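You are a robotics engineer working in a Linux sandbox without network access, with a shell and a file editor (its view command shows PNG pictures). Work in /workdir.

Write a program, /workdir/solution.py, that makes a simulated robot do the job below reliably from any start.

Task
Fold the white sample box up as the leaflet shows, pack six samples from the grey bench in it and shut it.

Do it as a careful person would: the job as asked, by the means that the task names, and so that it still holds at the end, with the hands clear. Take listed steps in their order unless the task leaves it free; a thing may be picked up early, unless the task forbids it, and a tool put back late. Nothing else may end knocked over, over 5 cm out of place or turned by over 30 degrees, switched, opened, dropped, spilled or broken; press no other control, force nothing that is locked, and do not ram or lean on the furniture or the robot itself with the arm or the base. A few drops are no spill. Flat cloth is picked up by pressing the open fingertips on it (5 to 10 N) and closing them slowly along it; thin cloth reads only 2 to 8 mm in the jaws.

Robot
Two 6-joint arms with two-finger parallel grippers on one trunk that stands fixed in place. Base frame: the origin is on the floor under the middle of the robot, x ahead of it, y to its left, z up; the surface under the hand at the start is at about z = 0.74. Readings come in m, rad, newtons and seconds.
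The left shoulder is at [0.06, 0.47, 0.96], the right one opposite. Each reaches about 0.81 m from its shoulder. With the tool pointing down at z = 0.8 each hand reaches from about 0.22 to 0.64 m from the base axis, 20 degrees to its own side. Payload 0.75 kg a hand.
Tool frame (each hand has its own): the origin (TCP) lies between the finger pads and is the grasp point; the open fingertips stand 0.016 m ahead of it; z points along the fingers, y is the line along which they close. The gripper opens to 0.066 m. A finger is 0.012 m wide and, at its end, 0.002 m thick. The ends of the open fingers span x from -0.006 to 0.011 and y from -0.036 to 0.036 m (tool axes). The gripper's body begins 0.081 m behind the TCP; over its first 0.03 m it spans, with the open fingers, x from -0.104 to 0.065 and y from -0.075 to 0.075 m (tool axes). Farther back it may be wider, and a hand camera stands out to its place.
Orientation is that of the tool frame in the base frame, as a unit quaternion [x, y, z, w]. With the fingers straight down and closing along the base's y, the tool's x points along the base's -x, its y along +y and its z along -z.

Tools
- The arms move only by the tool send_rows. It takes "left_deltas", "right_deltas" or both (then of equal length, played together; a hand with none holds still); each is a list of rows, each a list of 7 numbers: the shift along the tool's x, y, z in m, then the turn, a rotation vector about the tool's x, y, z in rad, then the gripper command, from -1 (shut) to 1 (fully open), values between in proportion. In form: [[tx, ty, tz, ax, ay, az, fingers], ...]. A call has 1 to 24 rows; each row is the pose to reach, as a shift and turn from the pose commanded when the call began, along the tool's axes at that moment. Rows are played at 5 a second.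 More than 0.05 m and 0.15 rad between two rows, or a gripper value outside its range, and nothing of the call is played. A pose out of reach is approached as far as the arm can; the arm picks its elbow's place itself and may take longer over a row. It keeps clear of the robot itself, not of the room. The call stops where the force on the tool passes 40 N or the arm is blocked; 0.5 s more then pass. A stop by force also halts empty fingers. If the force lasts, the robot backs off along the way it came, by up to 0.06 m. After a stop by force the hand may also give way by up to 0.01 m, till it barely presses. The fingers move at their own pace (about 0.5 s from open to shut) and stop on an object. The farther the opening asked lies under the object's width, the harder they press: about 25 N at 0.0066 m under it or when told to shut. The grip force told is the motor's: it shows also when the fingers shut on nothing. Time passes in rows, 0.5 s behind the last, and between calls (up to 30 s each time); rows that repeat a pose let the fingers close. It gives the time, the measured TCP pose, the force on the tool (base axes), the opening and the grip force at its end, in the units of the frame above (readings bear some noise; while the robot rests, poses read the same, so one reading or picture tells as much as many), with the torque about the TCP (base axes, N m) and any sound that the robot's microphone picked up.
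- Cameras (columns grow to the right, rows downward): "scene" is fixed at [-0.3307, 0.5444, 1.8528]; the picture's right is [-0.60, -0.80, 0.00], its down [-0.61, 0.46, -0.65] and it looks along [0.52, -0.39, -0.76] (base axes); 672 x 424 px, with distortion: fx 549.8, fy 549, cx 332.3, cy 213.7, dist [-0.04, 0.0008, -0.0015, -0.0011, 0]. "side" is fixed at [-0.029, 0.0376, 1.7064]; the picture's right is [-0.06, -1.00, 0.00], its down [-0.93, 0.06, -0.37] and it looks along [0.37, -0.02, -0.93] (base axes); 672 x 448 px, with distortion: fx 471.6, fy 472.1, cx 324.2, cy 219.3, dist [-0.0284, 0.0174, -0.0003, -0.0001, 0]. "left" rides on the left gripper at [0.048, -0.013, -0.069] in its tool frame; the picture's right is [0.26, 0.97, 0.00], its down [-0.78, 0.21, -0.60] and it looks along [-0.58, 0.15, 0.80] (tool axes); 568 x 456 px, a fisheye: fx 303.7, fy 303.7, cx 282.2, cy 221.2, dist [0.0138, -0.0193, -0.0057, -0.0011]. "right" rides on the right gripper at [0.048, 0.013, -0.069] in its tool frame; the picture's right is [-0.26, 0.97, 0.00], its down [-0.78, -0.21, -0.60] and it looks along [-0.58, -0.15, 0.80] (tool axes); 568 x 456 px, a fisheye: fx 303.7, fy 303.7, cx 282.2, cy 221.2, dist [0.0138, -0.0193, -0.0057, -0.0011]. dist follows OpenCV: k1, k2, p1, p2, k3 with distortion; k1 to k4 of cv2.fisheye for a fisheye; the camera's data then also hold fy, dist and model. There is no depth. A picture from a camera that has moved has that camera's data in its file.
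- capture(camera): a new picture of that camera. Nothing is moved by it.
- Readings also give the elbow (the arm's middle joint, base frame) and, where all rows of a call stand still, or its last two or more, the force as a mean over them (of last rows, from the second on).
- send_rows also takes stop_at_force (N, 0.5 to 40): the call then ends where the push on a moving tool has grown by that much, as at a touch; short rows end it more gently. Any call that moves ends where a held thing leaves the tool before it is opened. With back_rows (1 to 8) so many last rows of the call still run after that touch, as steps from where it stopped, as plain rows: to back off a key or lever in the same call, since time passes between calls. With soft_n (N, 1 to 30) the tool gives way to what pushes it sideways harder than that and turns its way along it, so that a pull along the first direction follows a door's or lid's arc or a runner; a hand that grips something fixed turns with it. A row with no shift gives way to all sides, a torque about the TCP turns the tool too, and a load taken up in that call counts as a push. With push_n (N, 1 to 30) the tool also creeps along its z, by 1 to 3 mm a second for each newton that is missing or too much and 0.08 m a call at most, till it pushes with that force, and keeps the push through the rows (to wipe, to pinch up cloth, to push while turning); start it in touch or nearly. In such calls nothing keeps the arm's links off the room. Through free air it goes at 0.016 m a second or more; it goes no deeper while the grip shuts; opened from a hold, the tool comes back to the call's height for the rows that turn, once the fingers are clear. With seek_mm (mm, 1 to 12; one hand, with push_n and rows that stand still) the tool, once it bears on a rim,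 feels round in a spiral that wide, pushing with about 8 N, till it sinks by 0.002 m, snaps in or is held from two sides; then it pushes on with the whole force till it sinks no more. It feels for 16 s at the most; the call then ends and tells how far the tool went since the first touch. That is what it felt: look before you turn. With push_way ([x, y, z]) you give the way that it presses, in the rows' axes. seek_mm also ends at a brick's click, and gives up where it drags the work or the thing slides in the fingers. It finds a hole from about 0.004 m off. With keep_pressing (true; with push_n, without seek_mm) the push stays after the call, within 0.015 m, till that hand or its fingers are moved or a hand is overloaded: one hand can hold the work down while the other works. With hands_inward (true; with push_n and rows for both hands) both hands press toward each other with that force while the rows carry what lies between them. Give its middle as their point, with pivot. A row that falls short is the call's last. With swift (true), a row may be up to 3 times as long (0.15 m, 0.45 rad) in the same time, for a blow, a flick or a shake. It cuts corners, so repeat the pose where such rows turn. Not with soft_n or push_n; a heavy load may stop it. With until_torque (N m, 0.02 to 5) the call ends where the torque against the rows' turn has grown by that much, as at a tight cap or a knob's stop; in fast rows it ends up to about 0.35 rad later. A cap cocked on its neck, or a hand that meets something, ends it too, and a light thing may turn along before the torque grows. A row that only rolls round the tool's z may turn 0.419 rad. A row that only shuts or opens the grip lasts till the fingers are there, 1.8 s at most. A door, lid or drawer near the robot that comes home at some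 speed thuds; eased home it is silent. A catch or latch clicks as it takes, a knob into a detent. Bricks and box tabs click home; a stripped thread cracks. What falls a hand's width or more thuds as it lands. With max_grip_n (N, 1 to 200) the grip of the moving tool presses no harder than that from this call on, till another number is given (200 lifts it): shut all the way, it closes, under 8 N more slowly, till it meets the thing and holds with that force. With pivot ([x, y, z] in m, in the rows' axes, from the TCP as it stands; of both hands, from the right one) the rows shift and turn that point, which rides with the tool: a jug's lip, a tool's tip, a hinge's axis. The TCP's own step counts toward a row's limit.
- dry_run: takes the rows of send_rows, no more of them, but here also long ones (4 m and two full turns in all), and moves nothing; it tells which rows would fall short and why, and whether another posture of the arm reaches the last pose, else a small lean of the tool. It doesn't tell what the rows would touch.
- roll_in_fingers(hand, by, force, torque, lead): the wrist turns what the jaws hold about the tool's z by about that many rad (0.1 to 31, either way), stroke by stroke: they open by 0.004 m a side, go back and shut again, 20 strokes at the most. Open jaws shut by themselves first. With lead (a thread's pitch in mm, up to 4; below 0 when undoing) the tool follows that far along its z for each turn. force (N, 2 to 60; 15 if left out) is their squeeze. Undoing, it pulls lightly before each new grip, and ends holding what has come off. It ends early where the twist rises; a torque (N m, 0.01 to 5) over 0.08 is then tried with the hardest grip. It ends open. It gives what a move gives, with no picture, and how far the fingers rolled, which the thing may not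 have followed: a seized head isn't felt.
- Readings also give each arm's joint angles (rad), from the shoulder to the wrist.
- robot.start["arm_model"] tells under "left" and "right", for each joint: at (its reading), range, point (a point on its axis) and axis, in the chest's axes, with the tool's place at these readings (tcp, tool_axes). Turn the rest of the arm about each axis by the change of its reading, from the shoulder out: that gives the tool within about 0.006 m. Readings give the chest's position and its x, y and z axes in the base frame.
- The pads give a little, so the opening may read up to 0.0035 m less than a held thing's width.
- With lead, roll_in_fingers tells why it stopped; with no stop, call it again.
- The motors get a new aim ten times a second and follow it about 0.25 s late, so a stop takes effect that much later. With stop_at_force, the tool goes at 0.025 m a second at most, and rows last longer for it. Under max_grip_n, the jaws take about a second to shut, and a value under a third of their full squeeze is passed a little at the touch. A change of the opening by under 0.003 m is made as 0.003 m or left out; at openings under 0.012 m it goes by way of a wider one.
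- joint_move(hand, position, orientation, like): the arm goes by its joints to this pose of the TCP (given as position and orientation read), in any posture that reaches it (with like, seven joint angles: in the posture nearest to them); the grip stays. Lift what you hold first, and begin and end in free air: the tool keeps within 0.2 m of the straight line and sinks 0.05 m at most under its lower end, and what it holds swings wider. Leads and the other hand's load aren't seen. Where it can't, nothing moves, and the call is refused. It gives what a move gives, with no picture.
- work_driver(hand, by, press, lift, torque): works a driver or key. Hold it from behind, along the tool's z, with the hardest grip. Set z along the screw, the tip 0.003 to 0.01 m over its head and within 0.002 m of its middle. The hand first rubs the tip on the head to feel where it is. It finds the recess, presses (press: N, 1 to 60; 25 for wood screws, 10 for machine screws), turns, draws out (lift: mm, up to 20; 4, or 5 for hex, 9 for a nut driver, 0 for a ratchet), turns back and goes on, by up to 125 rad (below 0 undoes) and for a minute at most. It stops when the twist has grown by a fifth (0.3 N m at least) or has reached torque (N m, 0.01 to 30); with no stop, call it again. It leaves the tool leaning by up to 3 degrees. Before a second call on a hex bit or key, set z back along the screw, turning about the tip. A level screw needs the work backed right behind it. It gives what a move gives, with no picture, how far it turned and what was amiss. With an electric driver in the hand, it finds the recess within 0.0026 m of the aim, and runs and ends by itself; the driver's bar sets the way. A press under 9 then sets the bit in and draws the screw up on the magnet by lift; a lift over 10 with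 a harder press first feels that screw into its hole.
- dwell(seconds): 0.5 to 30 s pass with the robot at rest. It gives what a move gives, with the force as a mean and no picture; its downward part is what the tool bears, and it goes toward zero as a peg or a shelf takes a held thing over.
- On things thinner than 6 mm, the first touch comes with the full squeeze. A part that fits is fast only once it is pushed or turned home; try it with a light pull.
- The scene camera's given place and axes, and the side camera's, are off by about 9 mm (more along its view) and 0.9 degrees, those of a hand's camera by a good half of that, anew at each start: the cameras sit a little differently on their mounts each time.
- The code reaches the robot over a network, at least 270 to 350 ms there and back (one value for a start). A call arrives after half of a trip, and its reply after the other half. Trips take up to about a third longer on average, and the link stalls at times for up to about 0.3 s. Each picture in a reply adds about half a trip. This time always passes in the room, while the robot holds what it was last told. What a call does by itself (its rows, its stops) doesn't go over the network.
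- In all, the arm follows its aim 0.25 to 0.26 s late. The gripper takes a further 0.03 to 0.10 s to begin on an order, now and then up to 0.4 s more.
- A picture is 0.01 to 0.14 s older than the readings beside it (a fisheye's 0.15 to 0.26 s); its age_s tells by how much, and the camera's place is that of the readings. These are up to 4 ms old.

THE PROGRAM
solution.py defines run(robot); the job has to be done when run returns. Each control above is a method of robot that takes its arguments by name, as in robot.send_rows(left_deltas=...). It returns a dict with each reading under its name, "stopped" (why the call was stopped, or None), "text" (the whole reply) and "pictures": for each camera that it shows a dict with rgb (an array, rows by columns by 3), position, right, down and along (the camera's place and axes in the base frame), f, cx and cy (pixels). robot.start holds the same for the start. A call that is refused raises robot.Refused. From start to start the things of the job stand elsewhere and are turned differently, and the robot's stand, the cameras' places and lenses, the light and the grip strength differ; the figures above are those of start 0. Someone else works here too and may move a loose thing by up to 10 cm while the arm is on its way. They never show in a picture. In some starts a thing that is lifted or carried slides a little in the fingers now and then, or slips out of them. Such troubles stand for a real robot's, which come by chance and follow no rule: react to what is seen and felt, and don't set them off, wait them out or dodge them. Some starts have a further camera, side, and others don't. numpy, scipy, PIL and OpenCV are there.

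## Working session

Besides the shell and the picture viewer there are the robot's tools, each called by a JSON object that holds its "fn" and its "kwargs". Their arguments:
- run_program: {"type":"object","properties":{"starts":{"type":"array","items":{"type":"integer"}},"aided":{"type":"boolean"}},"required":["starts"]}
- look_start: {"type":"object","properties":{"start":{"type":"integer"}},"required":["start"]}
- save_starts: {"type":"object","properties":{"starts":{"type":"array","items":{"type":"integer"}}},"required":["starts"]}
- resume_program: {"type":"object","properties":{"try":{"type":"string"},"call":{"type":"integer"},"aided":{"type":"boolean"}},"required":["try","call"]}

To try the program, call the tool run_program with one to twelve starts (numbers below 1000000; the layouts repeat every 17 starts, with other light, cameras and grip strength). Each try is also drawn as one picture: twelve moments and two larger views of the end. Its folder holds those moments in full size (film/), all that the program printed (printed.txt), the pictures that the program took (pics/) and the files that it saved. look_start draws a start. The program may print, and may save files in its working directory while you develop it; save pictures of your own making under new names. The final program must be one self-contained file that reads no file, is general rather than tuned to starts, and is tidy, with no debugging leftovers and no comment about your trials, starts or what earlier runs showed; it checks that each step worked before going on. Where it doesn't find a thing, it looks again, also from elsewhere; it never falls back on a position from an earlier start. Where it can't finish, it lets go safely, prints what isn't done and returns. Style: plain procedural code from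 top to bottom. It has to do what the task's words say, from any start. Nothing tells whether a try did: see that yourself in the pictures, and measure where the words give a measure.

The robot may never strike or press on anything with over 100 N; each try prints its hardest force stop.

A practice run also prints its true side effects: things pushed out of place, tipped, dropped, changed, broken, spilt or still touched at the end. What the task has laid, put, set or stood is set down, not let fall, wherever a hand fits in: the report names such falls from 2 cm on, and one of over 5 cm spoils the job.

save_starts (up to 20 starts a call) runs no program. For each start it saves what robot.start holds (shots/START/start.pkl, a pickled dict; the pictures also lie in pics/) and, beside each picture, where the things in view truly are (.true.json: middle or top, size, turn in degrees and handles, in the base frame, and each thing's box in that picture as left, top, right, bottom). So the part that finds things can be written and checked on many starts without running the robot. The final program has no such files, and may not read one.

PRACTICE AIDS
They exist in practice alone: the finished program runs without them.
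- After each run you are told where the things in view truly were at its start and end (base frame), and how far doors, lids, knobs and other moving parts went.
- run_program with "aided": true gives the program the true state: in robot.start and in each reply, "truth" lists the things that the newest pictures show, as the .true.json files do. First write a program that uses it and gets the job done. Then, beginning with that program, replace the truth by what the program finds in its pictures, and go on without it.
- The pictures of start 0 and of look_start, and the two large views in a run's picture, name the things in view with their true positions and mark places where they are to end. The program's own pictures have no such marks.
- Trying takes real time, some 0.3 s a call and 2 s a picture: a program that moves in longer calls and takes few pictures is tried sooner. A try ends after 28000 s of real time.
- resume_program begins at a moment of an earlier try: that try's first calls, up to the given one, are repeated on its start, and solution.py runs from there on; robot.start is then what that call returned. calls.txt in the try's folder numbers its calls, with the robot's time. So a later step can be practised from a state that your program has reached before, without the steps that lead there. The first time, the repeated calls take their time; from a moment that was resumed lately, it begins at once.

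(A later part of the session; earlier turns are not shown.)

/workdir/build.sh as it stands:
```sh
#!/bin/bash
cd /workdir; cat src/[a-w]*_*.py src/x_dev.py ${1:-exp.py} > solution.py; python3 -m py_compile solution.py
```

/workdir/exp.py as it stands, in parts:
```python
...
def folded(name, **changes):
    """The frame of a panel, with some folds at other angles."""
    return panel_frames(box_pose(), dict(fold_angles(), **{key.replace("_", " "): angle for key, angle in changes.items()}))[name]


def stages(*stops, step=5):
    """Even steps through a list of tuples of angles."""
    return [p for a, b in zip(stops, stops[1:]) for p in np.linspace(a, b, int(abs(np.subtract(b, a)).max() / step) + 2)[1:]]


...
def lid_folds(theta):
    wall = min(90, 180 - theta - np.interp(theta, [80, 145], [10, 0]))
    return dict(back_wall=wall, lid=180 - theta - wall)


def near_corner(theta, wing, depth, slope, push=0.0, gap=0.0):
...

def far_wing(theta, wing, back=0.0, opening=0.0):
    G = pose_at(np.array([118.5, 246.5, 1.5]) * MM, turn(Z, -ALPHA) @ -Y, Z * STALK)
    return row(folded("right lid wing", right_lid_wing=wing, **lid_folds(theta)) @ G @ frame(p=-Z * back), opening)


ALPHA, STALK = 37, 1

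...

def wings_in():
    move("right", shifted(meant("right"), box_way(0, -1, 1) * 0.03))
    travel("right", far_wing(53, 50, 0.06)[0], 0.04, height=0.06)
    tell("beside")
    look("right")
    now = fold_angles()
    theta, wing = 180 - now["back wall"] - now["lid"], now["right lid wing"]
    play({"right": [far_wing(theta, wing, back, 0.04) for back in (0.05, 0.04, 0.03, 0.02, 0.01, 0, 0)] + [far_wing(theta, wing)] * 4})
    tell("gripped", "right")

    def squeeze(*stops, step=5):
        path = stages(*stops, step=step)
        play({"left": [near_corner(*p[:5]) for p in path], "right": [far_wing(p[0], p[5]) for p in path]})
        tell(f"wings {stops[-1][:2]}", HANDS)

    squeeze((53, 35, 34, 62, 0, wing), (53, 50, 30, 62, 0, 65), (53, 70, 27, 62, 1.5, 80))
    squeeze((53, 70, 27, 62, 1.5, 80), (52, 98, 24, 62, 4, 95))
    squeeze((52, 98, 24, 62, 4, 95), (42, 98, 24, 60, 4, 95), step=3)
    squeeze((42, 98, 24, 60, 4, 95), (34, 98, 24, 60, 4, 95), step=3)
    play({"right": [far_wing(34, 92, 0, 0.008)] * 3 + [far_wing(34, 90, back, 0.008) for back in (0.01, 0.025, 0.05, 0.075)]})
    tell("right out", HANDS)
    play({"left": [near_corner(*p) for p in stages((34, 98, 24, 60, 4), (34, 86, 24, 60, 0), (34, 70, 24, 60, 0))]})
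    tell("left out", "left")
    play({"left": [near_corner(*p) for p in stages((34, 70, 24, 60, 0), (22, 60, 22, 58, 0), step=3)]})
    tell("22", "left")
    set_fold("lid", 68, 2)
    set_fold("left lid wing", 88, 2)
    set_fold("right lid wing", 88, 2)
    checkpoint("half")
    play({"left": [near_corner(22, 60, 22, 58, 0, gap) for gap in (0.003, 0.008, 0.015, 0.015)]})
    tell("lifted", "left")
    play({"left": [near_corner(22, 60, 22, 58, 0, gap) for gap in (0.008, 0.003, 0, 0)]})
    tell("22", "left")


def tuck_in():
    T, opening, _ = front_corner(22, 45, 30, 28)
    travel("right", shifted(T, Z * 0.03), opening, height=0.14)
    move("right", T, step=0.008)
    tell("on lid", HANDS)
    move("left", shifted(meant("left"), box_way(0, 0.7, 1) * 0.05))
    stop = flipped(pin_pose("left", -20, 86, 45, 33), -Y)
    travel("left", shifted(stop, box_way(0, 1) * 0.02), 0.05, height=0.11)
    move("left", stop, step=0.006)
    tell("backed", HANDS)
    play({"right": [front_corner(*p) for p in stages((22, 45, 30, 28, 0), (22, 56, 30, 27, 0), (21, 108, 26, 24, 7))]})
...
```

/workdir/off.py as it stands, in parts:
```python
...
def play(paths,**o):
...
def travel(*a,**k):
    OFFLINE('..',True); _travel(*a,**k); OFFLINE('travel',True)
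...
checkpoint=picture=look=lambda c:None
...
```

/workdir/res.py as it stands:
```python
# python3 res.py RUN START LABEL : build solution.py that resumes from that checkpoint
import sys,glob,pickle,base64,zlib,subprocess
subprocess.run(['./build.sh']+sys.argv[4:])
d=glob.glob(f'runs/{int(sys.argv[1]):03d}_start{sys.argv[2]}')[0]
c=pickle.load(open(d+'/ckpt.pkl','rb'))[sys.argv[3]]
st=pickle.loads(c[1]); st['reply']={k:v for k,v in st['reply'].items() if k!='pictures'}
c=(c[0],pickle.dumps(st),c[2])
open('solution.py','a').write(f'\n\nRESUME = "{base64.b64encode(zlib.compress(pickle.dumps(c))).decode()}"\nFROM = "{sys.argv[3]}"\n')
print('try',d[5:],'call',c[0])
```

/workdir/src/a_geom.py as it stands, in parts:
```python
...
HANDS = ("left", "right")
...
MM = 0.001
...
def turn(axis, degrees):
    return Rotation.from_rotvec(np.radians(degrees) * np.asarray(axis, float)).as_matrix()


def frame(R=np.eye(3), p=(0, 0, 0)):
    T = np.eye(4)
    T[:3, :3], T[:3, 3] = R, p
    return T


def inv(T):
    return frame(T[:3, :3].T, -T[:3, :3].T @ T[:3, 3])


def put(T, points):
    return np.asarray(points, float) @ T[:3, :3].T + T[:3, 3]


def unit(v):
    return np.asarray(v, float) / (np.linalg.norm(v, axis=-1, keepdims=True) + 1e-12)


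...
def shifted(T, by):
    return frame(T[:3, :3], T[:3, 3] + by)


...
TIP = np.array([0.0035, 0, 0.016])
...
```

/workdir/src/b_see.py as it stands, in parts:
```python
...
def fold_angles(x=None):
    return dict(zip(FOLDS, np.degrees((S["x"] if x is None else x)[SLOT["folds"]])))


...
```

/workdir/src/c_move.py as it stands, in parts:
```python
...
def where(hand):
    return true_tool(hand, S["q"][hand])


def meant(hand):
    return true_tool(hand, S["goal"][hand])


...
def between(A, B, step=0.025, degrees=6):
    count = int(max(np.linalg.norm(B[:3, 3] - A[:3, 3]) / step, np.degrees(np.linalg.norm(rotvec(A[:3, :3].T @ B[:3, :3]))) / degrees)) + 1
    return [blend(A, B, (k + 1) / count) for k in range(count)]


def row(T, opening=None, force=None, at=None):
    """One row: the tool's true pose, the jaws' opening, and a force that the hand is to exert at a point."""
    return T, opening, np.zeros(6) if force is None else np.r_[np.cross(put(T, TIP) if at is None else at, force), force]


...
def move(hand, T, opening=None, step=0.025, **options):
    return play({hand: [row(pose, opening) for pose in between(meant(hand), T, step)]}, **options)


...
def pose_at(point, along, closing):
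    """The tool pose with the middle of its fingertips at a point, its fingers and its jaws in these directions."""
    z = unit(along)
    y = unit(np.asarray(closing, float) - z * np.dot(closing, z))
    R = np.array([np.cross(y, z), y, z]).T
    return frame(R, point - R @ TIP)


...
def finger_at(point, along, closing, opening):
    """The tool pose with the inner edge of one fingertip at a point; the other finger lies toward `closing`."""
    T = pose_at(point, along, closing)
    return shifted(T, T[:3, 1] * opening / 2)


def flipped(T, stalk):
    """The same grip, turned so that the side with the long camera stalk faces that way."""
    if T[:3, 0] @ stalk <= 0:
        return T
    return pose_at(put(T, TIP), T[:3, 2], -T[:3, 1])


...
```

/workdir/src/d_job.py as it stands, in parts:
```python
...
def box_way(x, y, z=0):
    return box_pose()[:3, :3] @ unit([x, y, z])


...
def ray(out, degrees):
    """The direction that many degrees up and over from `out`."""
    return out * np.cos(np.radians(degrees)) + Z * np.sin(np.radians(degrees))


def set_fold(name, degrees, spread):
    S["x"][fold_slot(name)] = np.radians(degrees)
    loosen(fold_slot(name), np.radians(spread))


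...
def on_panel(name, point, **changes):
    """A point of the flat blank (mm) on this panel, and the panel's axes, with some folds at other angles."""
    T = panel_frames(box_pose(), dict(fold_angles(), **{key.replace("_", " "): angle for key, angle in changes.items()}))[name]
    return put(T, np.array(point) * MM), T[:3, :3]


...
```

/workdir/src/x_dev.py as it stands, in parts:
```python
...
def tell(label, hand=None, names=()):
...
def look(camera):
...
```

{"fn": "resume_program", "kwargs": {"try": "058_start7", "call": 260, "aided": true}}

```text
start 7: the program ran to its end; ended at 881 s after 119 calls; force stops 0; side effects: none; picture: runs/063_start7/film.png
truly, at the start (base frame, m): white sample box middle [0.389, 0.145, 0.741], turned 8.0 degrees; sample middle [0.488, -0.149, 0.749], turned -88.0 degrees; white sample box inside top [0.389, 0.146, 0.743], turned 8.0 degrees; sample middle [0.519, -0.224, 0.749], turned -82.0 degrees; sample middle [0.422, -0.239, 0.749], turned -78.0 degrees; sample middle [0.321, -0.248, 0.749], turned -67.0 degrees; sample middle [0.405, -0.112, 0.749], turned -96.0 degrees; sample middle [0.318, -0.102, 0.749], turned -119.0 degrees; white sample box front wall middle [0.403, 0.041, 0.741], turned to -0.0 degrees (shut 90.0, open 0.0); white sample box left front ear middle [0.285, 0.023, 0.741], turned to -0.0 degrees (shut 90.0, open 0.0); white sample box wall top middle [0.406, 0.016, 0.741], turned to -0.0 degrees (shut 90.0, open 0.0); white sample box inner wall middle [0.41, -0.01, 0.741], turned to 0.0 degrees (shut 90.0, open 0.0); white sample box left side middle [0.271, 0.129, 0.741], turned to 0.0 degrees (shut 90.0, open 0.0); white sample box right front ear middle [0.521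, 0.054, 0.741], turned to -0.0 degrees (shut 90.0, open 0.0); white sample box back wall middle [0.375, 0.248, 0.741], turned to -0.0 degrees (shut 90.0, open 0.0); white sample box right side middle [0.507, 0.16, 0.741], turned to 0.0 degrees (shut 90.0, open 0.0)
truly, at the end (base frame, m): white sample box middle [0.436, -0.125, 0.741], turned 7.0 degrees; sample middle [0.427, -0.087, 0.752], turned -173.0 degrees; white sample box inside top [0.436, -0.123, 0.743], turned 7.0 degrees; sample middle [0.495, -0.148, 0.752], turned -172.0 degrees; sample middle [0.385, -0.162, 0.752], turned -173.0 degrees; sample middle [0.44, -0.158, 0.752], turned -173.0 degrees; sample middle [0.484, -0.083, 0.752], turned -173.0 degrees; sample middle [0.373, -0.097, 0.752], turned -174.0 degrees; white sample box wall top middle [0.446, -0.202, 0.787], turned to 88.6 degrees (shut 90.0, open 0.0); white sample box front wall middle [0.446, -0.206, 0.764], turned to 89.3 degrees (shut 90.0, open 0.0); white sample box inner wall middle [0.445, -0.199, 0.765], turned to 90.5 degrees (shut 90.0, open 0.0); white sample box left side middle [0.34, -0.137, 0.764], turned to 89.0 degrees (shut 90.0, open 0.0); white sample box lid flap middle [0.425, -0.039, 0.943], turned to 27.3 degrees (shut 90.0, open 0.0); white sample box left lid wing middle [0.315, -0.036, 0.854], turned to 2.6 degrees (shut 90.0, open 0.0); white sample box lid middle [0.423, -0.022, 0.852], turned to 47.2 degrees (shut 90.0, open 0.0); white sample box left back ear middle [0.355, -0.055, 0.764], turned to 88.3 degrees (shut 90.0, open 0.0)
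truly, parts that move: white sample box front wall turns from 90 (shut) to 0 (open) degrees: -0 at the start, -0 to 90 on the way, 89.3 at the end; white sample box left front ear turns from 90 (shut) to 0 (open) degrees: -0 at the start, -0 to 89.6 on the way, 89.6 at the end; white sample box wall top turns from 90 (shut) to 0 (open) degrees: -0 at the start, -0 to 90.9 on the way, 88.6 at the end; white sample box inner wall turns from 90 (shut) to 0 (open) degrees: 0 at the start, 0 to 90.5 on the way, 90.5 at the end; white sample box left side turns from 90 (shut) to 0 (open) degrees: 0 at the start, 0 to 90.2 on the way, 89 at the end; white sample box right front ear turns from 90 (shut) to 0 (open) degrees: -0 at the start, -0 to 89.6 on the way, 89.6 at the end; white sample box back wall turns from 90 (shut) to 0 (open) degrees: -0 at the start, -0 to 90.7 on the way, 85 at the end; white sample box right side turns from 90 (shut) to 0 (open) degrees: 0 at the start, 0 to 89.3 on the way, 89.3 at the end
36,189 lag 0.0,1.8,-0.7 w24.8 g0 F1,-0,-5
659s carried: box 409,-116,-9 wt=90
ckpt carried 279
[[-4.0, 38.0, 12.0], [53.0, -29.0, 12.0], [-55.0, -31.0, 12.0], [-1.0, -33.0, 12.0], [52.0, 36.0, 12.0], [-59.0, 34.0, 12.0]]
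ckpt packed 344
802s leaning: box 400,-117,-10 bw=90 l=36 |l -91,8,134 lag 0.3,0.8,-0.7 w63.7 g0 F-8,12,1 |r 1,-86,31 lag 1.2,-0.2,-1.8 w48.8 g0 F-4,-3,2
ckpt leaning 351
812s beside: box 399,-119,-9 lbe=90
816s gripped: box 398,-119,-9  |r 109,-6,130 lag -0.5,-0.5,-1.4 w1.8 g33 F2,-0,2
819s wings (53, 70): box 400,-125,-8 llw=59 rlw=80 |l -85,3,131 lag -2.4,-1.8,-1.4 w49.0 g1 F-8,13,1 |r 99,-15,126 lag 2.4,-3.4,-0.9 w1.8 g33 F9,2,-6
821s wings (52, 98): box 408,-129,-10 llw=74 rlw=95 |l -75,3,131 lag 0.9,-0.3,0.1 w39.1 g1 F-10,14,1 |r 100,-21,124 lag 10.2,-8.2,-0.6 w1.8 g33 F10,2,-0
822s wings (42, 98): box 408,-127,-9 t1 l=43 llw=76 |l -75,-11,118 lag 1.7,0.3,2.2 w39.1 g1 F-3,-2,5 |r 101,-29,116 lag 10.9,-3.8,8.1 w1.8 g32 F-0,-1,8
824s wings (34, 98): box 406,-137,-7 ls=89 |l -73,-20,114 lag 3.2,-0.5,12.6 w39.3 g3 F-6,5,13 |r 102,-33,114 lag 11.9,-0.3,21.6 w2.1 g33 F-0,0,17
826s right out: box 420,-152,-1 l=37 llw=54 |l -69,-16,104 lag 7.8,4.3,2.2 w38.6 g1 F-0,-1,4 |r 93,-107,86 lag 0.7,0.8,-1.9 w8.0 g0 F6,1,-8
828s left out: box 415,-156,2 llw=49 |l -85,-21,100 lag -2.6,-1.3,-2.4 w44.9 g1 F3,-7,-4
830s 22: box 414,-158,3  |l -85,-30,85 lag -2.1,-1.9,2.4 w48.1 g0 F-0,1,6
ckpt half 363
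832s lifted: box 415,-160,4  |l -86,-24,95 lag -2.5,-1.2,-1.6 w47.8 g0 F7,-11,-4
834s 22: box 415,-161,5  |l -83,-28,83 lag 0.3,-0.5,0.6 w48.1 g1 F-5,8,3
844s on lid: box 436,-115,9 l=68 llw=17 lf=43 |l -84,-29,82 lag -0.2,-1.0,-0.6 w47.8 g0 F-3,5,2 |r 49,-59,99 lag 3.7,0.2,4.4 w54.5 g0 F2,1,6
850s backed: box 437,-116,9 lbe=93 rbe=93 |l -17,92,36 lag 3.5,5.8,-0.6 w50.8 g0 F-9,8,4 |r 47,-59,95 lag 2.4,-0.0,1.1 w54.5 g0 F2,-0,4
854s tuck: box 437,-118,9 lbe=90 rbe=90 lf=112 |l -18,90,36 lag 2.5,3.9,-0.5 w50.6 g0 F-8,8,3 |r 43,-45,89 lag -2.1,5.5,3.1 w30.6 g2 F6,1,-1
856s tuck in: box 437,-118,9 l=77 |l -17,90,36 lag 2.8,4.0,-0.6 w50.6 g0 F-8,7,3 |r 45,-48,68 lag -0.1,7.7,8.9 w30.8 g2 F3,-2,6
ckpt in 373
860s shut: box 437,-124,7 l=88 lf=4 |l -19,87,36 lag 0.9,1.4,-0.4 w50.8 g0 F-6,5,2 |r 48,-67,53 lag 2.5,3.3,2.3 w50.4 g3 F2,4,16
861s let go: box 436,-124,7 bw=85 l=71 lf=25 |l -19,87,36 lag 1.0,1.1,-0.3 w50.8 g0 F-8,5,3 |r 45,-69,109 lag -0.1,1.6,-1.6 w49.9 g0 F-1,-1,-4
870s end: box 436,-125,7 bw=48 l=47 llw=3 lf=27
881s later: box 436,-125,7 
ckpt end 379
```

```bash
cd /workdir
python3 - <<'E'
s=open('exp.py').read()
a=s.index('def far_wing'); b=s.index('ALPHA, STALK = ')
s=s[:a]+'''def near_wing(theta, wing, push=0.0, gap=0.0):
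    folds, width = dict(lid_folds(theta), left_lid_wing=wing), 0.064
    lid = folded("lid", **folds)
    outer, axes = on_panel("left lid wing", (-121.5, 243.5, 0), **folds)
    x, y, z = put(inv(lid), outer)
    across = unit(put(lid, [x + np.sqrt(width ** 2 - (z + 0.006) ** 2), y, -0.006]) - outer)
    T = flipped(finger_at(outer - axes[:, 2] * gap, -np.cross(across, np.cross(ray(box_way(0, 1), 62), across)), across, width), -Y)
    return row(T, width, box_way(1, 0) * push, outer)


def far_wing(theta, wing, push=0.0, back=0.0, opening=0.0):
    G = pose_at(np.array([118.5, 246.5, 1.5]) * MM, turn(Z, -ALPHA) @ -Y, Z * STALK)
    return row(folded("right lid wing", right_lid_wing=wing, **lid_folds(theta)) @ G @ frame(p=-Z * back), opening, box_way(-1, 0) * push)


def behind(hand, way):
    """How far the fingertips are short of where they are meant to be, along a direction."""
    return (put(meant(hand), TIP) - put(where(hand), TIP)) @ way


'''+s[b:]
a=s.index('def wings_in'); b=s.index('def tuck_in')
s=s[:a]+'''def wings_in():
    move("right", shifted(meant("right"), box_way(0, -1, 1) * 0.03))
    travel("right", far_wing(53, 50, 0, 0.06)[0], 0.04, height=0.06)
    look("right")
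    now = fold_angles()
    theta, wing = 180 - now["back wall"] - now["lid"], now["right lid wing"]
    play({"right": [far_wing(theta, wing, 0, back, 0.04) for back in (0.05, 0.04, 0.03, 0.02, 0.01, 0, 0)] + [far_wing(theta, wing)] * 4})
    tell("gripped", "right")

    def squeeze(*stops, step=5):
        path = stages(*stops, step=step)
        play({"left": [near_wing(p[0], p[1], p[3]) for p in path], "right": [far_wing(p[0], p[2], p[3]) for p in path]})
        tell(f"wings {np.round(stops[-1], 1)}", HANDS)

    T = near_wing(theta, 40)
    play({"left": [row(P, T[1]) for P in between(meant("left"), T[0], 0.005, 4)]})
    push = 5.5
    squeeze((theta, 40, wing, 0), (53, 50, 60, 0), (53, 98, 95, push))
    for theta in (53, 53, 53, 48, 44, 39, 34):
        short = behind("left", box_way(1, 0)) + behind("right", box_way(-1, 0))
        before, push = (180 - 90 - fold_angles()["lid"], 98, 95, push), np.clip(push + 300 * short, 2, 12)
        squeeze(before, (theta, 98, 95, push), (theta, 98, 95, push), step=2.5)
        set_fold("lid", 90 - theta, 2)
    squeeze((34, 98, 95, push), (34, 88, 90, 0.7 * push), (34, 80, 88, 0))
    T = near_corner(34, 55, 30, 60)
    play({"left": [row(P, T[1]) for P in between(meant("left"), T[0], 0.005, 4)] + [T]})
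    tell("left on lid", HANDS)
    play({"right": [far_wing(34, 90, 0, 0, 0.008)] * 3 + [far_wing(34, 90, 0, back, 0.008) for back in (0.01, 0.025, 0.05, 0.075)]})
    tell("right out", HANDS)
    play({"left": [near_corner(*p) for p in stages((34, 55, 30, 60, 0), (22, 55, 26, 58, 0), step=3)]})
    tell("22", "left")
    set_fold("lid", 68, 2)
    set_fold("left lid wing", 88, 2)
    set_fold("right lid wing", 88, 2)
    checkpoint("half")
    play({"left": [near_corner(22, 55, 26, 58, 0, gap) for gap in (0.003, 0.008, 0.015, 0.015)]})
    tell("lifted", "left")
    play({"left": [near_corner(22, 55, 26, 58, 0, gap) for gap in (0.008, 0.003, 0, 0)]})
    tell("22", "left")


'''+s[b:]
s=s.replace('''def tuck_in():
''','''def tuck_in():
    look("right")
''')
open('exp.py','w').write(s)
E
python3 off.py exp.py v -1 -1 -1 0.41 100 20 | sed -n '/leaning/,$p' | cut -c1-140; python3 res.py 63 7 leaning
```

```text
 230 leaning      slack 0.55l2 pitch 0.58r miss -0l bench 41r room 100l hands 109 box 11l fing 1l
 232 ..           slack 0.79r2 pitch 0.60r miss -0r bench 52r room 124r hands 117 box 56r fing 34r
 240 travel       slack 0.39r2 pitch 0.62r miss -0r bench 67r room 117r hands 125 box 48r fing 15r
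 243 gripped      slack 0.37r2 pitch 1.36r miss -0r bench 95r room 88r hands 153 box 61r fing 11r
 251 wings [53.  98.  95.   5.5] slack 0.38r2 pitch 0.72l miss -0l bench 87r room 85l hands 122 box 44r fing 2r
 254 wings [53.  98.  95.   5.5] slack 0.46l2 pitch 0.80l miss -0l bench 87r room 85l hands 114 box 44r fing 2r
 256 wings [53.  98.  95.   5.5] slack 0.46l2 pitch 0.80l miss -0l bench 87r room 85l hands 114 box 44r fing 2r
 259 wings [53.  98.  95.   5.5] slack 0.46l2 pitch 0.80l miss -0l bench 87r room 85l hands 114 box 44r fing 2r
 262 wings [48.  98.  95.   5.5] slack 0.44l2 pitch 0.75l miss -0l bench 71r room 73l hands 107 box 34r fing 2l
 265 wings [44.  98.  95.   5.5] slack 0.43l2 pitch 0.72l miss -0l bench 58r room 63l hands 112 box 26r fing 4l
 269 wings [39.  98.  95.   5.5] slack 0.40r2 pitch 0.66l miss -0l bench 42r room 55l hands 112 box 22r fing 3l
 272 wings [34.  98.  95.   5.5] slack 0.31r2 pitch 0.60l miss -0l bench 24r room 55l hands 113 box 22r fing 2l
 276 wings [34 80 88  0] slack 0.29r2 pitch 0.60l miss -0l bench 25r room 47l hands 120 box 23r fing 3r
 278 left on lid  slack 0.44l2 pitch 0.51l miss -0l bench 121l room 44l hands 135 box 61l fing 16l
 280 right out    slack 0.28r6 pitch 1.45r miss -0r bench 22r room 133r hands 136 box 23r fing 3r
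 282 22           slack 0.43l2 pitch 0.37l miss -0l bench 97l room 41l hands 171 box 43l fing 10l
 283 lifted       slack 0.44l2 pitch 0.37l miss -0l bench 100l room 47l hands 171 box 54l fing 28l
 285 22           slack 0.43l2 pitch 0.37l miss -0l bench 97l room 45l hands 171 box 51l fing 28l
 293 travel       slack 0.31r6 pitch 1.20r miss -0r bench 39r room 147r hands 54 box 58r fing 27r
 295 on lid       slack 0.66r2 pitch 1.12r miss -0r bench 169r room 138r hands 53 box 65r fing 33r
 296 ..           slack 0.51l2 pitch 0.37l miss -0l bench 117l room 49l hands 57 box 73l fing 37l
 299 travel       slack 0.38l2 pitch 0.38l miss -0l bench 46l room 62l hands 64 box 93l fing 38l
 301 backed       slack 0.34l2 pitch 0.75l miss -0l bench 46l room 138l hands 70 box 84l fing 22l
 305 tuck         slack 0.67r2 pitch 0.67r miss -0r bench 127r room 138r hands 72 box 54r fing 12r
 307 tuck in      slack 0.72r2 pitch 0.62r miss -0r bench 88r room 126r hands 120 box 36r fing 1r
 311 shut         slack 0.55r2 pitch 0.61r miss -0r bench 94r room 114r hands 74 box 21r fing 2r
 313 let go       slack 0.56r2 pitch 1.09r miss -0r bench 123r room 114r hands 71 box 21r fing 7r
 314 ..           slack 0.41l2 pitch 0.77l miss -0l bench 64l room 148l hands 89 box 106l fing 47l
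 319 travel       slack 0.51l2 pitch 0.82l miss -0l bench 100l room 152l hands 106 box 138l fing 85l
 322 travel       slack 0.66r2 pitch 1.23r miss -0r bench 183r room 147r hands 390 box 80r fing 36r
try 063_start7 call 351
```

{"fn": "resume_program", "kwargs": {"try": "063_start7", "call": 351, "aided": true}}

```text
start 7: the program ran to its end; ended at 890 s after 35 calls; force stops 0; side effects: none; picture: runs/064_start7/film.png
truly, at the start (base frame, m): white sample box middle [0.389, 0.145, 0.741], turned 8.0 degrees; sample middle [0.488, -0.149, 0.749], turned -88.0 degrees; white sample box inside top [0.389, 0.146, 0.743], turned 8.0 degrees; sample middle [0.519, -0.224, 0.749], turned -82.0 degrees; sample middle [0.422, -0.239, 0.749], turned -78.0 degrees; sample middle [0.321, -0.248, 0.749], turned -67.0 degrees; sample middle [0.405, -0.112, 0.749], turned -96.0 degrees; sample middle [0.318, -0.102, 0.749], turned -119.0 degrees; white sample box front wall middle [0.403, 0.041, 0.741], turned to -0.0 degrees (shut 90.0, open 0.0); white sample box left front ear middle [0.285, 0.023, 0.741], turned to -0.0 degrees (shut 90.0, open 0.0); white sample box wall top middle [0.406, 0.016, 0.741], turned to -0.0 degrees (shut 90.0, open 0.0); white sample box inner wall middle [0.41, -0.01, 0.741], turned to 0.0 degrees (shut 90.0, open 0.0); white sample box left side middle [0.271, 0.129, 0.741], turned to 0.0 degrees (shut 90.0, open 0.0); white sample box right front ear middle [0.521, 0.054, 0.741], turned to -0.0 degrees (shut 90.0, open 0.0); white sample box back wall middle [0.375, 0.248, 0.741], turned to -0.0 degrees (shut 90.0, open 0.0); white sample box right side middle [0.507, 0.16, 0.741], turned to 0.0 degrees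 (shut 90.0, open 0.0)
truly, at the end (base frame, m): white sample box middle [0.399, -0.137, 0.741], turned -10.0 degrees; sample middle [0.402, -0.099, 0.752], turned 170.0 degrees; white sample box inside top [0.399, -0.136, 0.743], turned -10.0 degrees; sample middle [0.446, -0.176, 0.752], turned 169.0 degrees; sample middle [0.339, -0.159, 0.752], turned 171.0 degrees; sample middle [0.457, -0.112, 0.752], turned 169.0 degrees; sample middle [0.348, -0.093, 0.752], turned 169.0 degrees; white sample box wall top middle [0.385, -0.215, 0.787], turned to 89.4 degrees (shut 90.0, open 0.0); white sample box front wall middle [0.384, -0.218, 0.764], turned to 89.3 degrees (shut 90.0, open 0.0); white sample box inner wall middle [0.386, -0.211, 0.764], turned to 89.7 degrees (shut 90.0, open 0.0); white sample box lid flap middle [0.386, -0.208, 0.762], turned to 88.4 degrees (shut 90.0, open 0.0); white sample box lid middle [0.399, -0.133, 0.783], turned to 91.9 degrees (shut 90.0, open 0.0); white sample box left lid wing middle [0.308, -0.119, 0.766], turned to 87.6 degrees (shut 90.0, open 0.0); white sample box left side middle [0.303, -0.12, 0.764], turned to 89.4 degrees (shut 90.0, open 0.0); white sample box right lid wing middle [0.49, -0.151, 0.766], turned to 87.6 degrees (shut 90.0, open 0.0); white sample box right side middle [0.494, -0.154, 0.764], turned to 89.4 degrees (shut 90.0, open 0.0)
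truly, parts that move: white sample box front wall turns from 90 (shut) to 0 (open) degrees: -0 at the start, -0 to 90 on the way, 89.3 at the end; white sample box left front ear turns from 90 (shut) to 0 (open) degrees: -0 at the start, -0 to 89.6 on the way, 89.6 at the end; white sample box wall top turns from 90 (shut) to 0 (open) degrees: -0 at the start, -0 to 90.9 on the way, 89.4 at the end; white sample box inner wall turns from 90 (shut) to 0 (open) degrees: 0 at the start, 0 to 89.8 on the way, 89.7 at the end; white sample box left side turns from 90 (shut) to 0 (open) degrees: 0 at the start, 0 to 90.2 on the way, 89.4 at the end; white sample box right front ear turns from 90 (shut) to 0 (open) degrees: -0 at the start, -0 to 89.6 on the way, 89.6 at the end; white sample box back wall turns from 90 (shut) to 0 (open) degrees: -0 at the start, -0 to 90.5 on the way, 90.5 at the end; white sample box right side turns from 90 (shut) to 0 (open) degrees: 0 at the start, 0 to 89.4 on the way, 89.4 at the end
g33 F11,3,0
823s wings [53.  98.  95.   5.3]: box 396,-123,-8 llw=101 |l -64,0,135 lag -0.5,-2.1,1.3 w64.4 g1 F-11,11,-0 |r 88,-13,126 lag -2.1,-1.7,-0.6 w1.8 g33 F9,1,-1
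824s wings [53.  98.  95.   4.8]: box 396,-124,-8  |l -64,-0,135 lag -0.7,-2.8,1.5 w64.2 g1 F-6,3,2 |r 88,-13,126 lag -2.5,-1.5,-0.3 w1.8 g34 F7,2,-1
826s wings [48.  98.  95.   4.3]: box 394,-121,-8 l=41 llw=110 |l -62,-5,128 lag 2.1,0.1,1.9 w64.4 g2 F-2,-2,3 |r 86,-17,118 lag -3.8,1.3,-0.1 w1.8 g32 F6,2,3
827s wings [44.  98.  95.   2.5]: box 395,-121,-8 l=45 llw=104 |l -64,-10,121 lag -0.2,-0.4,1.3 w64.2 g1 F-2,-1,3 |r 87,-23,112 lag -3.2,0.2,0.6 w1.8 g33 F-1,-1,5
829s wings [39. 98. 95.  2.]: box 395,-121,-8 l=50 llw=100 |l -65,-17,111 lag -1.0,-0.5,-0.4 w64.2 g2 F-1,-0,3 |r 88,-28,102 lag -2.4,0.2,0.4 w1.8 g33 F-4,-1,5
831s wings [34. 98. 95.  2.]: box 396,-121,-8 l=55 llw=98 |l -65,-22,102 lag -1.1,-0.6,-1.1 w64.2 g1 F-1,-0,3 |r 88,-33,92 lag -1.9,-0.1,-0.0 w1.8 g33 F-2,-1,7
833s wings [34 80 88  0]: box 396,-121,-8 llw=87 rlw=88 |l -73,-22,101 lag -1.0,-0.4,-2.7 w63.7 g0 F7,-14,-4 |r 92,-32,92 lag -1.7,0.2,0.3 w1.8 g33 F-7,-2,6
835s left on lid: box 396,-121,-8  |l -86,-20,99 lag 0.2,-0.6,-2.9 w55.2 g1 F4,-5,1 |r 92,-32,92 lag -1.5,0.1,0.2 w1.8 g33 F-4,-2,4
837s right out: box 395,-122,-9  |l -87,-20,98 lag -1.0,-0.3,-4.2 w55.0 g1 F5,-6,1 |r 91,-108,87 lag -1.2,-0.7,-0.9 w7.6 g0 F6,2,-7
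839s 22: box 394,-124,-8 l=65 |l -87,-29,82 lag -2.1,-1.1,0.9 w52.2 g0 F-0,-3,4
ckpt half 369
840s lifted: box 394,-124,-8  |l -88,-24,93 lag -2.2,-0.9,-2.1 w52.0 g0 F6,-12,-5
842s 22: box 394,-124,-8  |l -86,-28,81 lag -0.5,0.5,-0.4 w52.0 g0 F-5,9,4
852s on lid: box 394,-124,-8 l=67 |l -82,-22,81 lag -0.5,-0.5,-0.6 w52.0 g0 F-2,5,3 |r 47,-59,96 lag 2.2,0.6,1.5 w54.5 g0 F1,1,4
859s backed: box 394,-124,-8  |l -20,88,37 lag 0.3,1.8,0.3 w49.0 g0 F-8,7,4 |r 47,-59,94 lag 1.8,0.2,0.2 w54.7 g0 F1,1,4
862s tuck: box 394,-123,-7 l=68 lf=114 |l -17,90,36 lag 3.3,3.7,-0.8 w49.0 g0 F-7,7,2 |r 44,-44,89 lag -1.2,6.4,3.4 w32.4 g2 F8,1,-0
864s tuck in: box 394,-123,-7 l=77 lf=118 |l -16,90,36 lag 3.6,3.8,-0.8 w49.0 g0 F-6,7,3 |r 43,-47,66 lag -2.0,9.2,7.0 w31.5 g3 F2,-2,6
ckpt in 380
868s shut: box 399,-137,-10 l=92 lf=88 |l -19,87,36 lag 1.2,0.7,-0.7 w49.0 g0 F-5,4,3 |r 44,-73,46 lag -0.5,-2.5,-4.6 w50.6 g0 F5,3,12
870s let go: box 399,-137,-10  |l -19,86,36 lag 1.2,0.5,-0.6 w49.0 g0 F-3,5,3 |r 46,-70,108 lag 1.4,0.1,-2.2 w50.4 g0 F-0,-2,-5
879s end: box 399,-137,-10 
890s later: box 399,-137,-10 
ckpt end 386
```

View /workdir/runs/064_start7/film/11_890s.png

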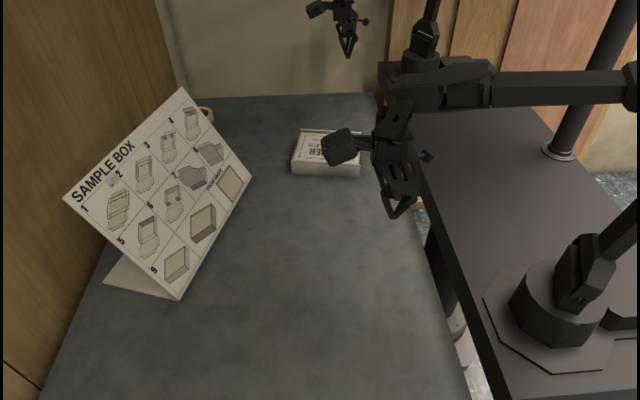

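```bash
cd /workdir; mkdir -p old && cp exp.py old/exp064.py && cp -r src old/src064 && head -5 runs/064_start7/printed.txt; ls runs/064_start7/film
```

```text
816s gripped: box 398,-119,-9 ls=89 fw?=89 bw=91 lfe?=90 lbe=90 wt?=89 iw?=90 rs=89 l=36 rbe?=88 llw=48 rlw=48 rfe=90 lf=56 |r 109,-6,130 lag -0.6,-0.6,-1.2 w1.8 g33 F-3,-2,4
821s wings [53.  98.  95.   5.5]: box 397,-123,-8 llw=98 rlw=95 |l -65,1,135 lag -1.6,-1.9,1.2 w64.4 g1 F-13,12,0 |r 89,-13,126 lag -1.6,-1.6,-0.8 w1.8 g33 F11,2,0
822s wings [53.  98.  95.   5.5]: box 396,-123,-8 llw=100 |l -65,1,135 lag -1.1,-1.8,1.2 w64.4 g2 F-12,12,-0 |r 88,-13,126 lag -1.8,-1.6,-0.8 w1.8 g33 F11,3,0
823s wings [53.  98.  95.   5.3]: box 396,-123,-8 llw=101 |l -64,0,135 lag -0.5,-2.1,1.3 w64.4 g1 F-11,11,-0 |r 88,-13,126 lag -2.1,-1.7,-0.6 w1.8 g33 F9,1,-1
824s wings [53.  98.  95.   4.8]: box 396,-124,-8  |l -64,-0,135 lag -0.7,-2.8,1.5 w64.2 g1 F-6,3,2 |r 88,-13,126 lag -2.5,-1.5,-0.3 w1.8 g34 F7,2,-1
00_597s.png
01_632s.png
02_632s.png
03_666s.png
04_701s.png
05_740s.png
06_740s.png
07_780s.png
08_822s.png
09_868s.png
10_868s.png
11_890s.png
```

```bash
cd /workdir && cat mont.py; for r in 037 038 039 042 055 058 063 064; do echo $r $(ls runs/${r}_start7/pics | grep png | sed 's/.png//'); done; python3 - <<'E'
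import cv2,glob,numpy as np
fs=[sorted(glob.glob(f'runs/{r}_start7/pics/*_{c}.png'))[i] for r,c,i in (('038','right',-1),('039','right',-1),('055','left',-1),('063','left',0))]
print(fs)
im=[cv2.imread(f) for f in fs]
cv2.imwrite('tmp/a.png',np.vstack([np.hstack(im[:2]),np.hstack(im[2:])]))
E
```

```text
import sys,cv2,numpy as np,glob,os
def montage(files,cols=3,scale=1.0,out='tmp/a.png',gamma=1.0,labels=None):
    ims=[]
    for i,f in enumerate(files):
        im=cv2.imread(f) if isinstance(f,str) else f
        if gamma!=1: im=(255*(im/255.)**gamma).astype(np.uint8)
        im=cv2.resize(im,None,fx=scale,fy=scale,interpolation=cv2.INTER_AREA if scale<1 else cv2.INTER_CUBIC)
        lab=labels[i] if labels else (os.path.basename(f)[:-4] if isinstance(f,str) else '')
        cv2.putText(im,lab,(3,14),0,0.5,(0,255,255),1)
        ims.append(im)
    H=max(i.shape[0] for i in ims);W=max(i.shape[1] for i in ims)
    ims=[cv2.copyMakeBorder(i,0,H-i.shape[0],0,W-i.shape[1],cv2.BORDER_CONSTANT) for i in ims]
    while len(ims)%cols: ims.append(ims[0]*0)
    cv2.imwrite(out,np.vstack([np.hstack(ims[r:r+cols]) for r in range(0,len(ims),cols)]))
if __name__=='__main__':
    run=glob.glob(f'runs/{int(sys.argv[1]):03d}_*')[0]
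    cols=int(sys.argv[2]);scale=float(sys.argv[3]);gamma=float(sys.argv[4])
    files=[]
    for p in sys.argv[5:]:
        files+=sorted(glob.glob(f'{run}/pics/{p}*.png')) or sorted(glob.glob(f'{run}/{p}*.png'))
    montage(files,cols,scale,gamma=gamma)
037 149_scene 150_left 152_right 157_left 165_left 170_left 179_left 182_scene
038 184_scene 187_scene 192_scene 194_scene 196_left 199_right 205_right 210_right 219_right 220_scene
039 214_right 220_right 227_right 231_right 237_right 239_right 242_right 245_right 247_right 249_right 251_right 253_right 255_right 257_right 262_right 263_scene
042 260_scene 262_right 267_left 273_left 279_scene 282_scene 285_right 288_left 294_left 302_left 308_left 315_left 320_left 328_left 336_left 343_right 346_left 352_left 359_left 366_left 373_left 378_left 385_left 394_left 400_right 403_left 409_left 417_left 423_left 430_left 435_left 443_left 451_left 454_scene
055 272_scene 276_right 281_left 286_left 292_left 312_left 318_left 323_left 329_scene
058 295_right 308_scene 310_left 314_scene 316_left 320_scene 322_left 327_scene
063 306_scene 308_left 312_scene 314_left 318_scene 320_left 326_right 328_right 336_right 340_right 345_right 349_right 357_right 361_right 367_right 371_right 376_right 380_right 387_right 391_right 392_right 400_left 404_right
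064 402_left 406_right 424_right
['runs/038_start7/pics/219_right.png', 'runs/039_start7/pics/262_right.png', 'runs/055_start7/pics/323_left.png', 'runs/063_start7/pics/308_left.png']
```

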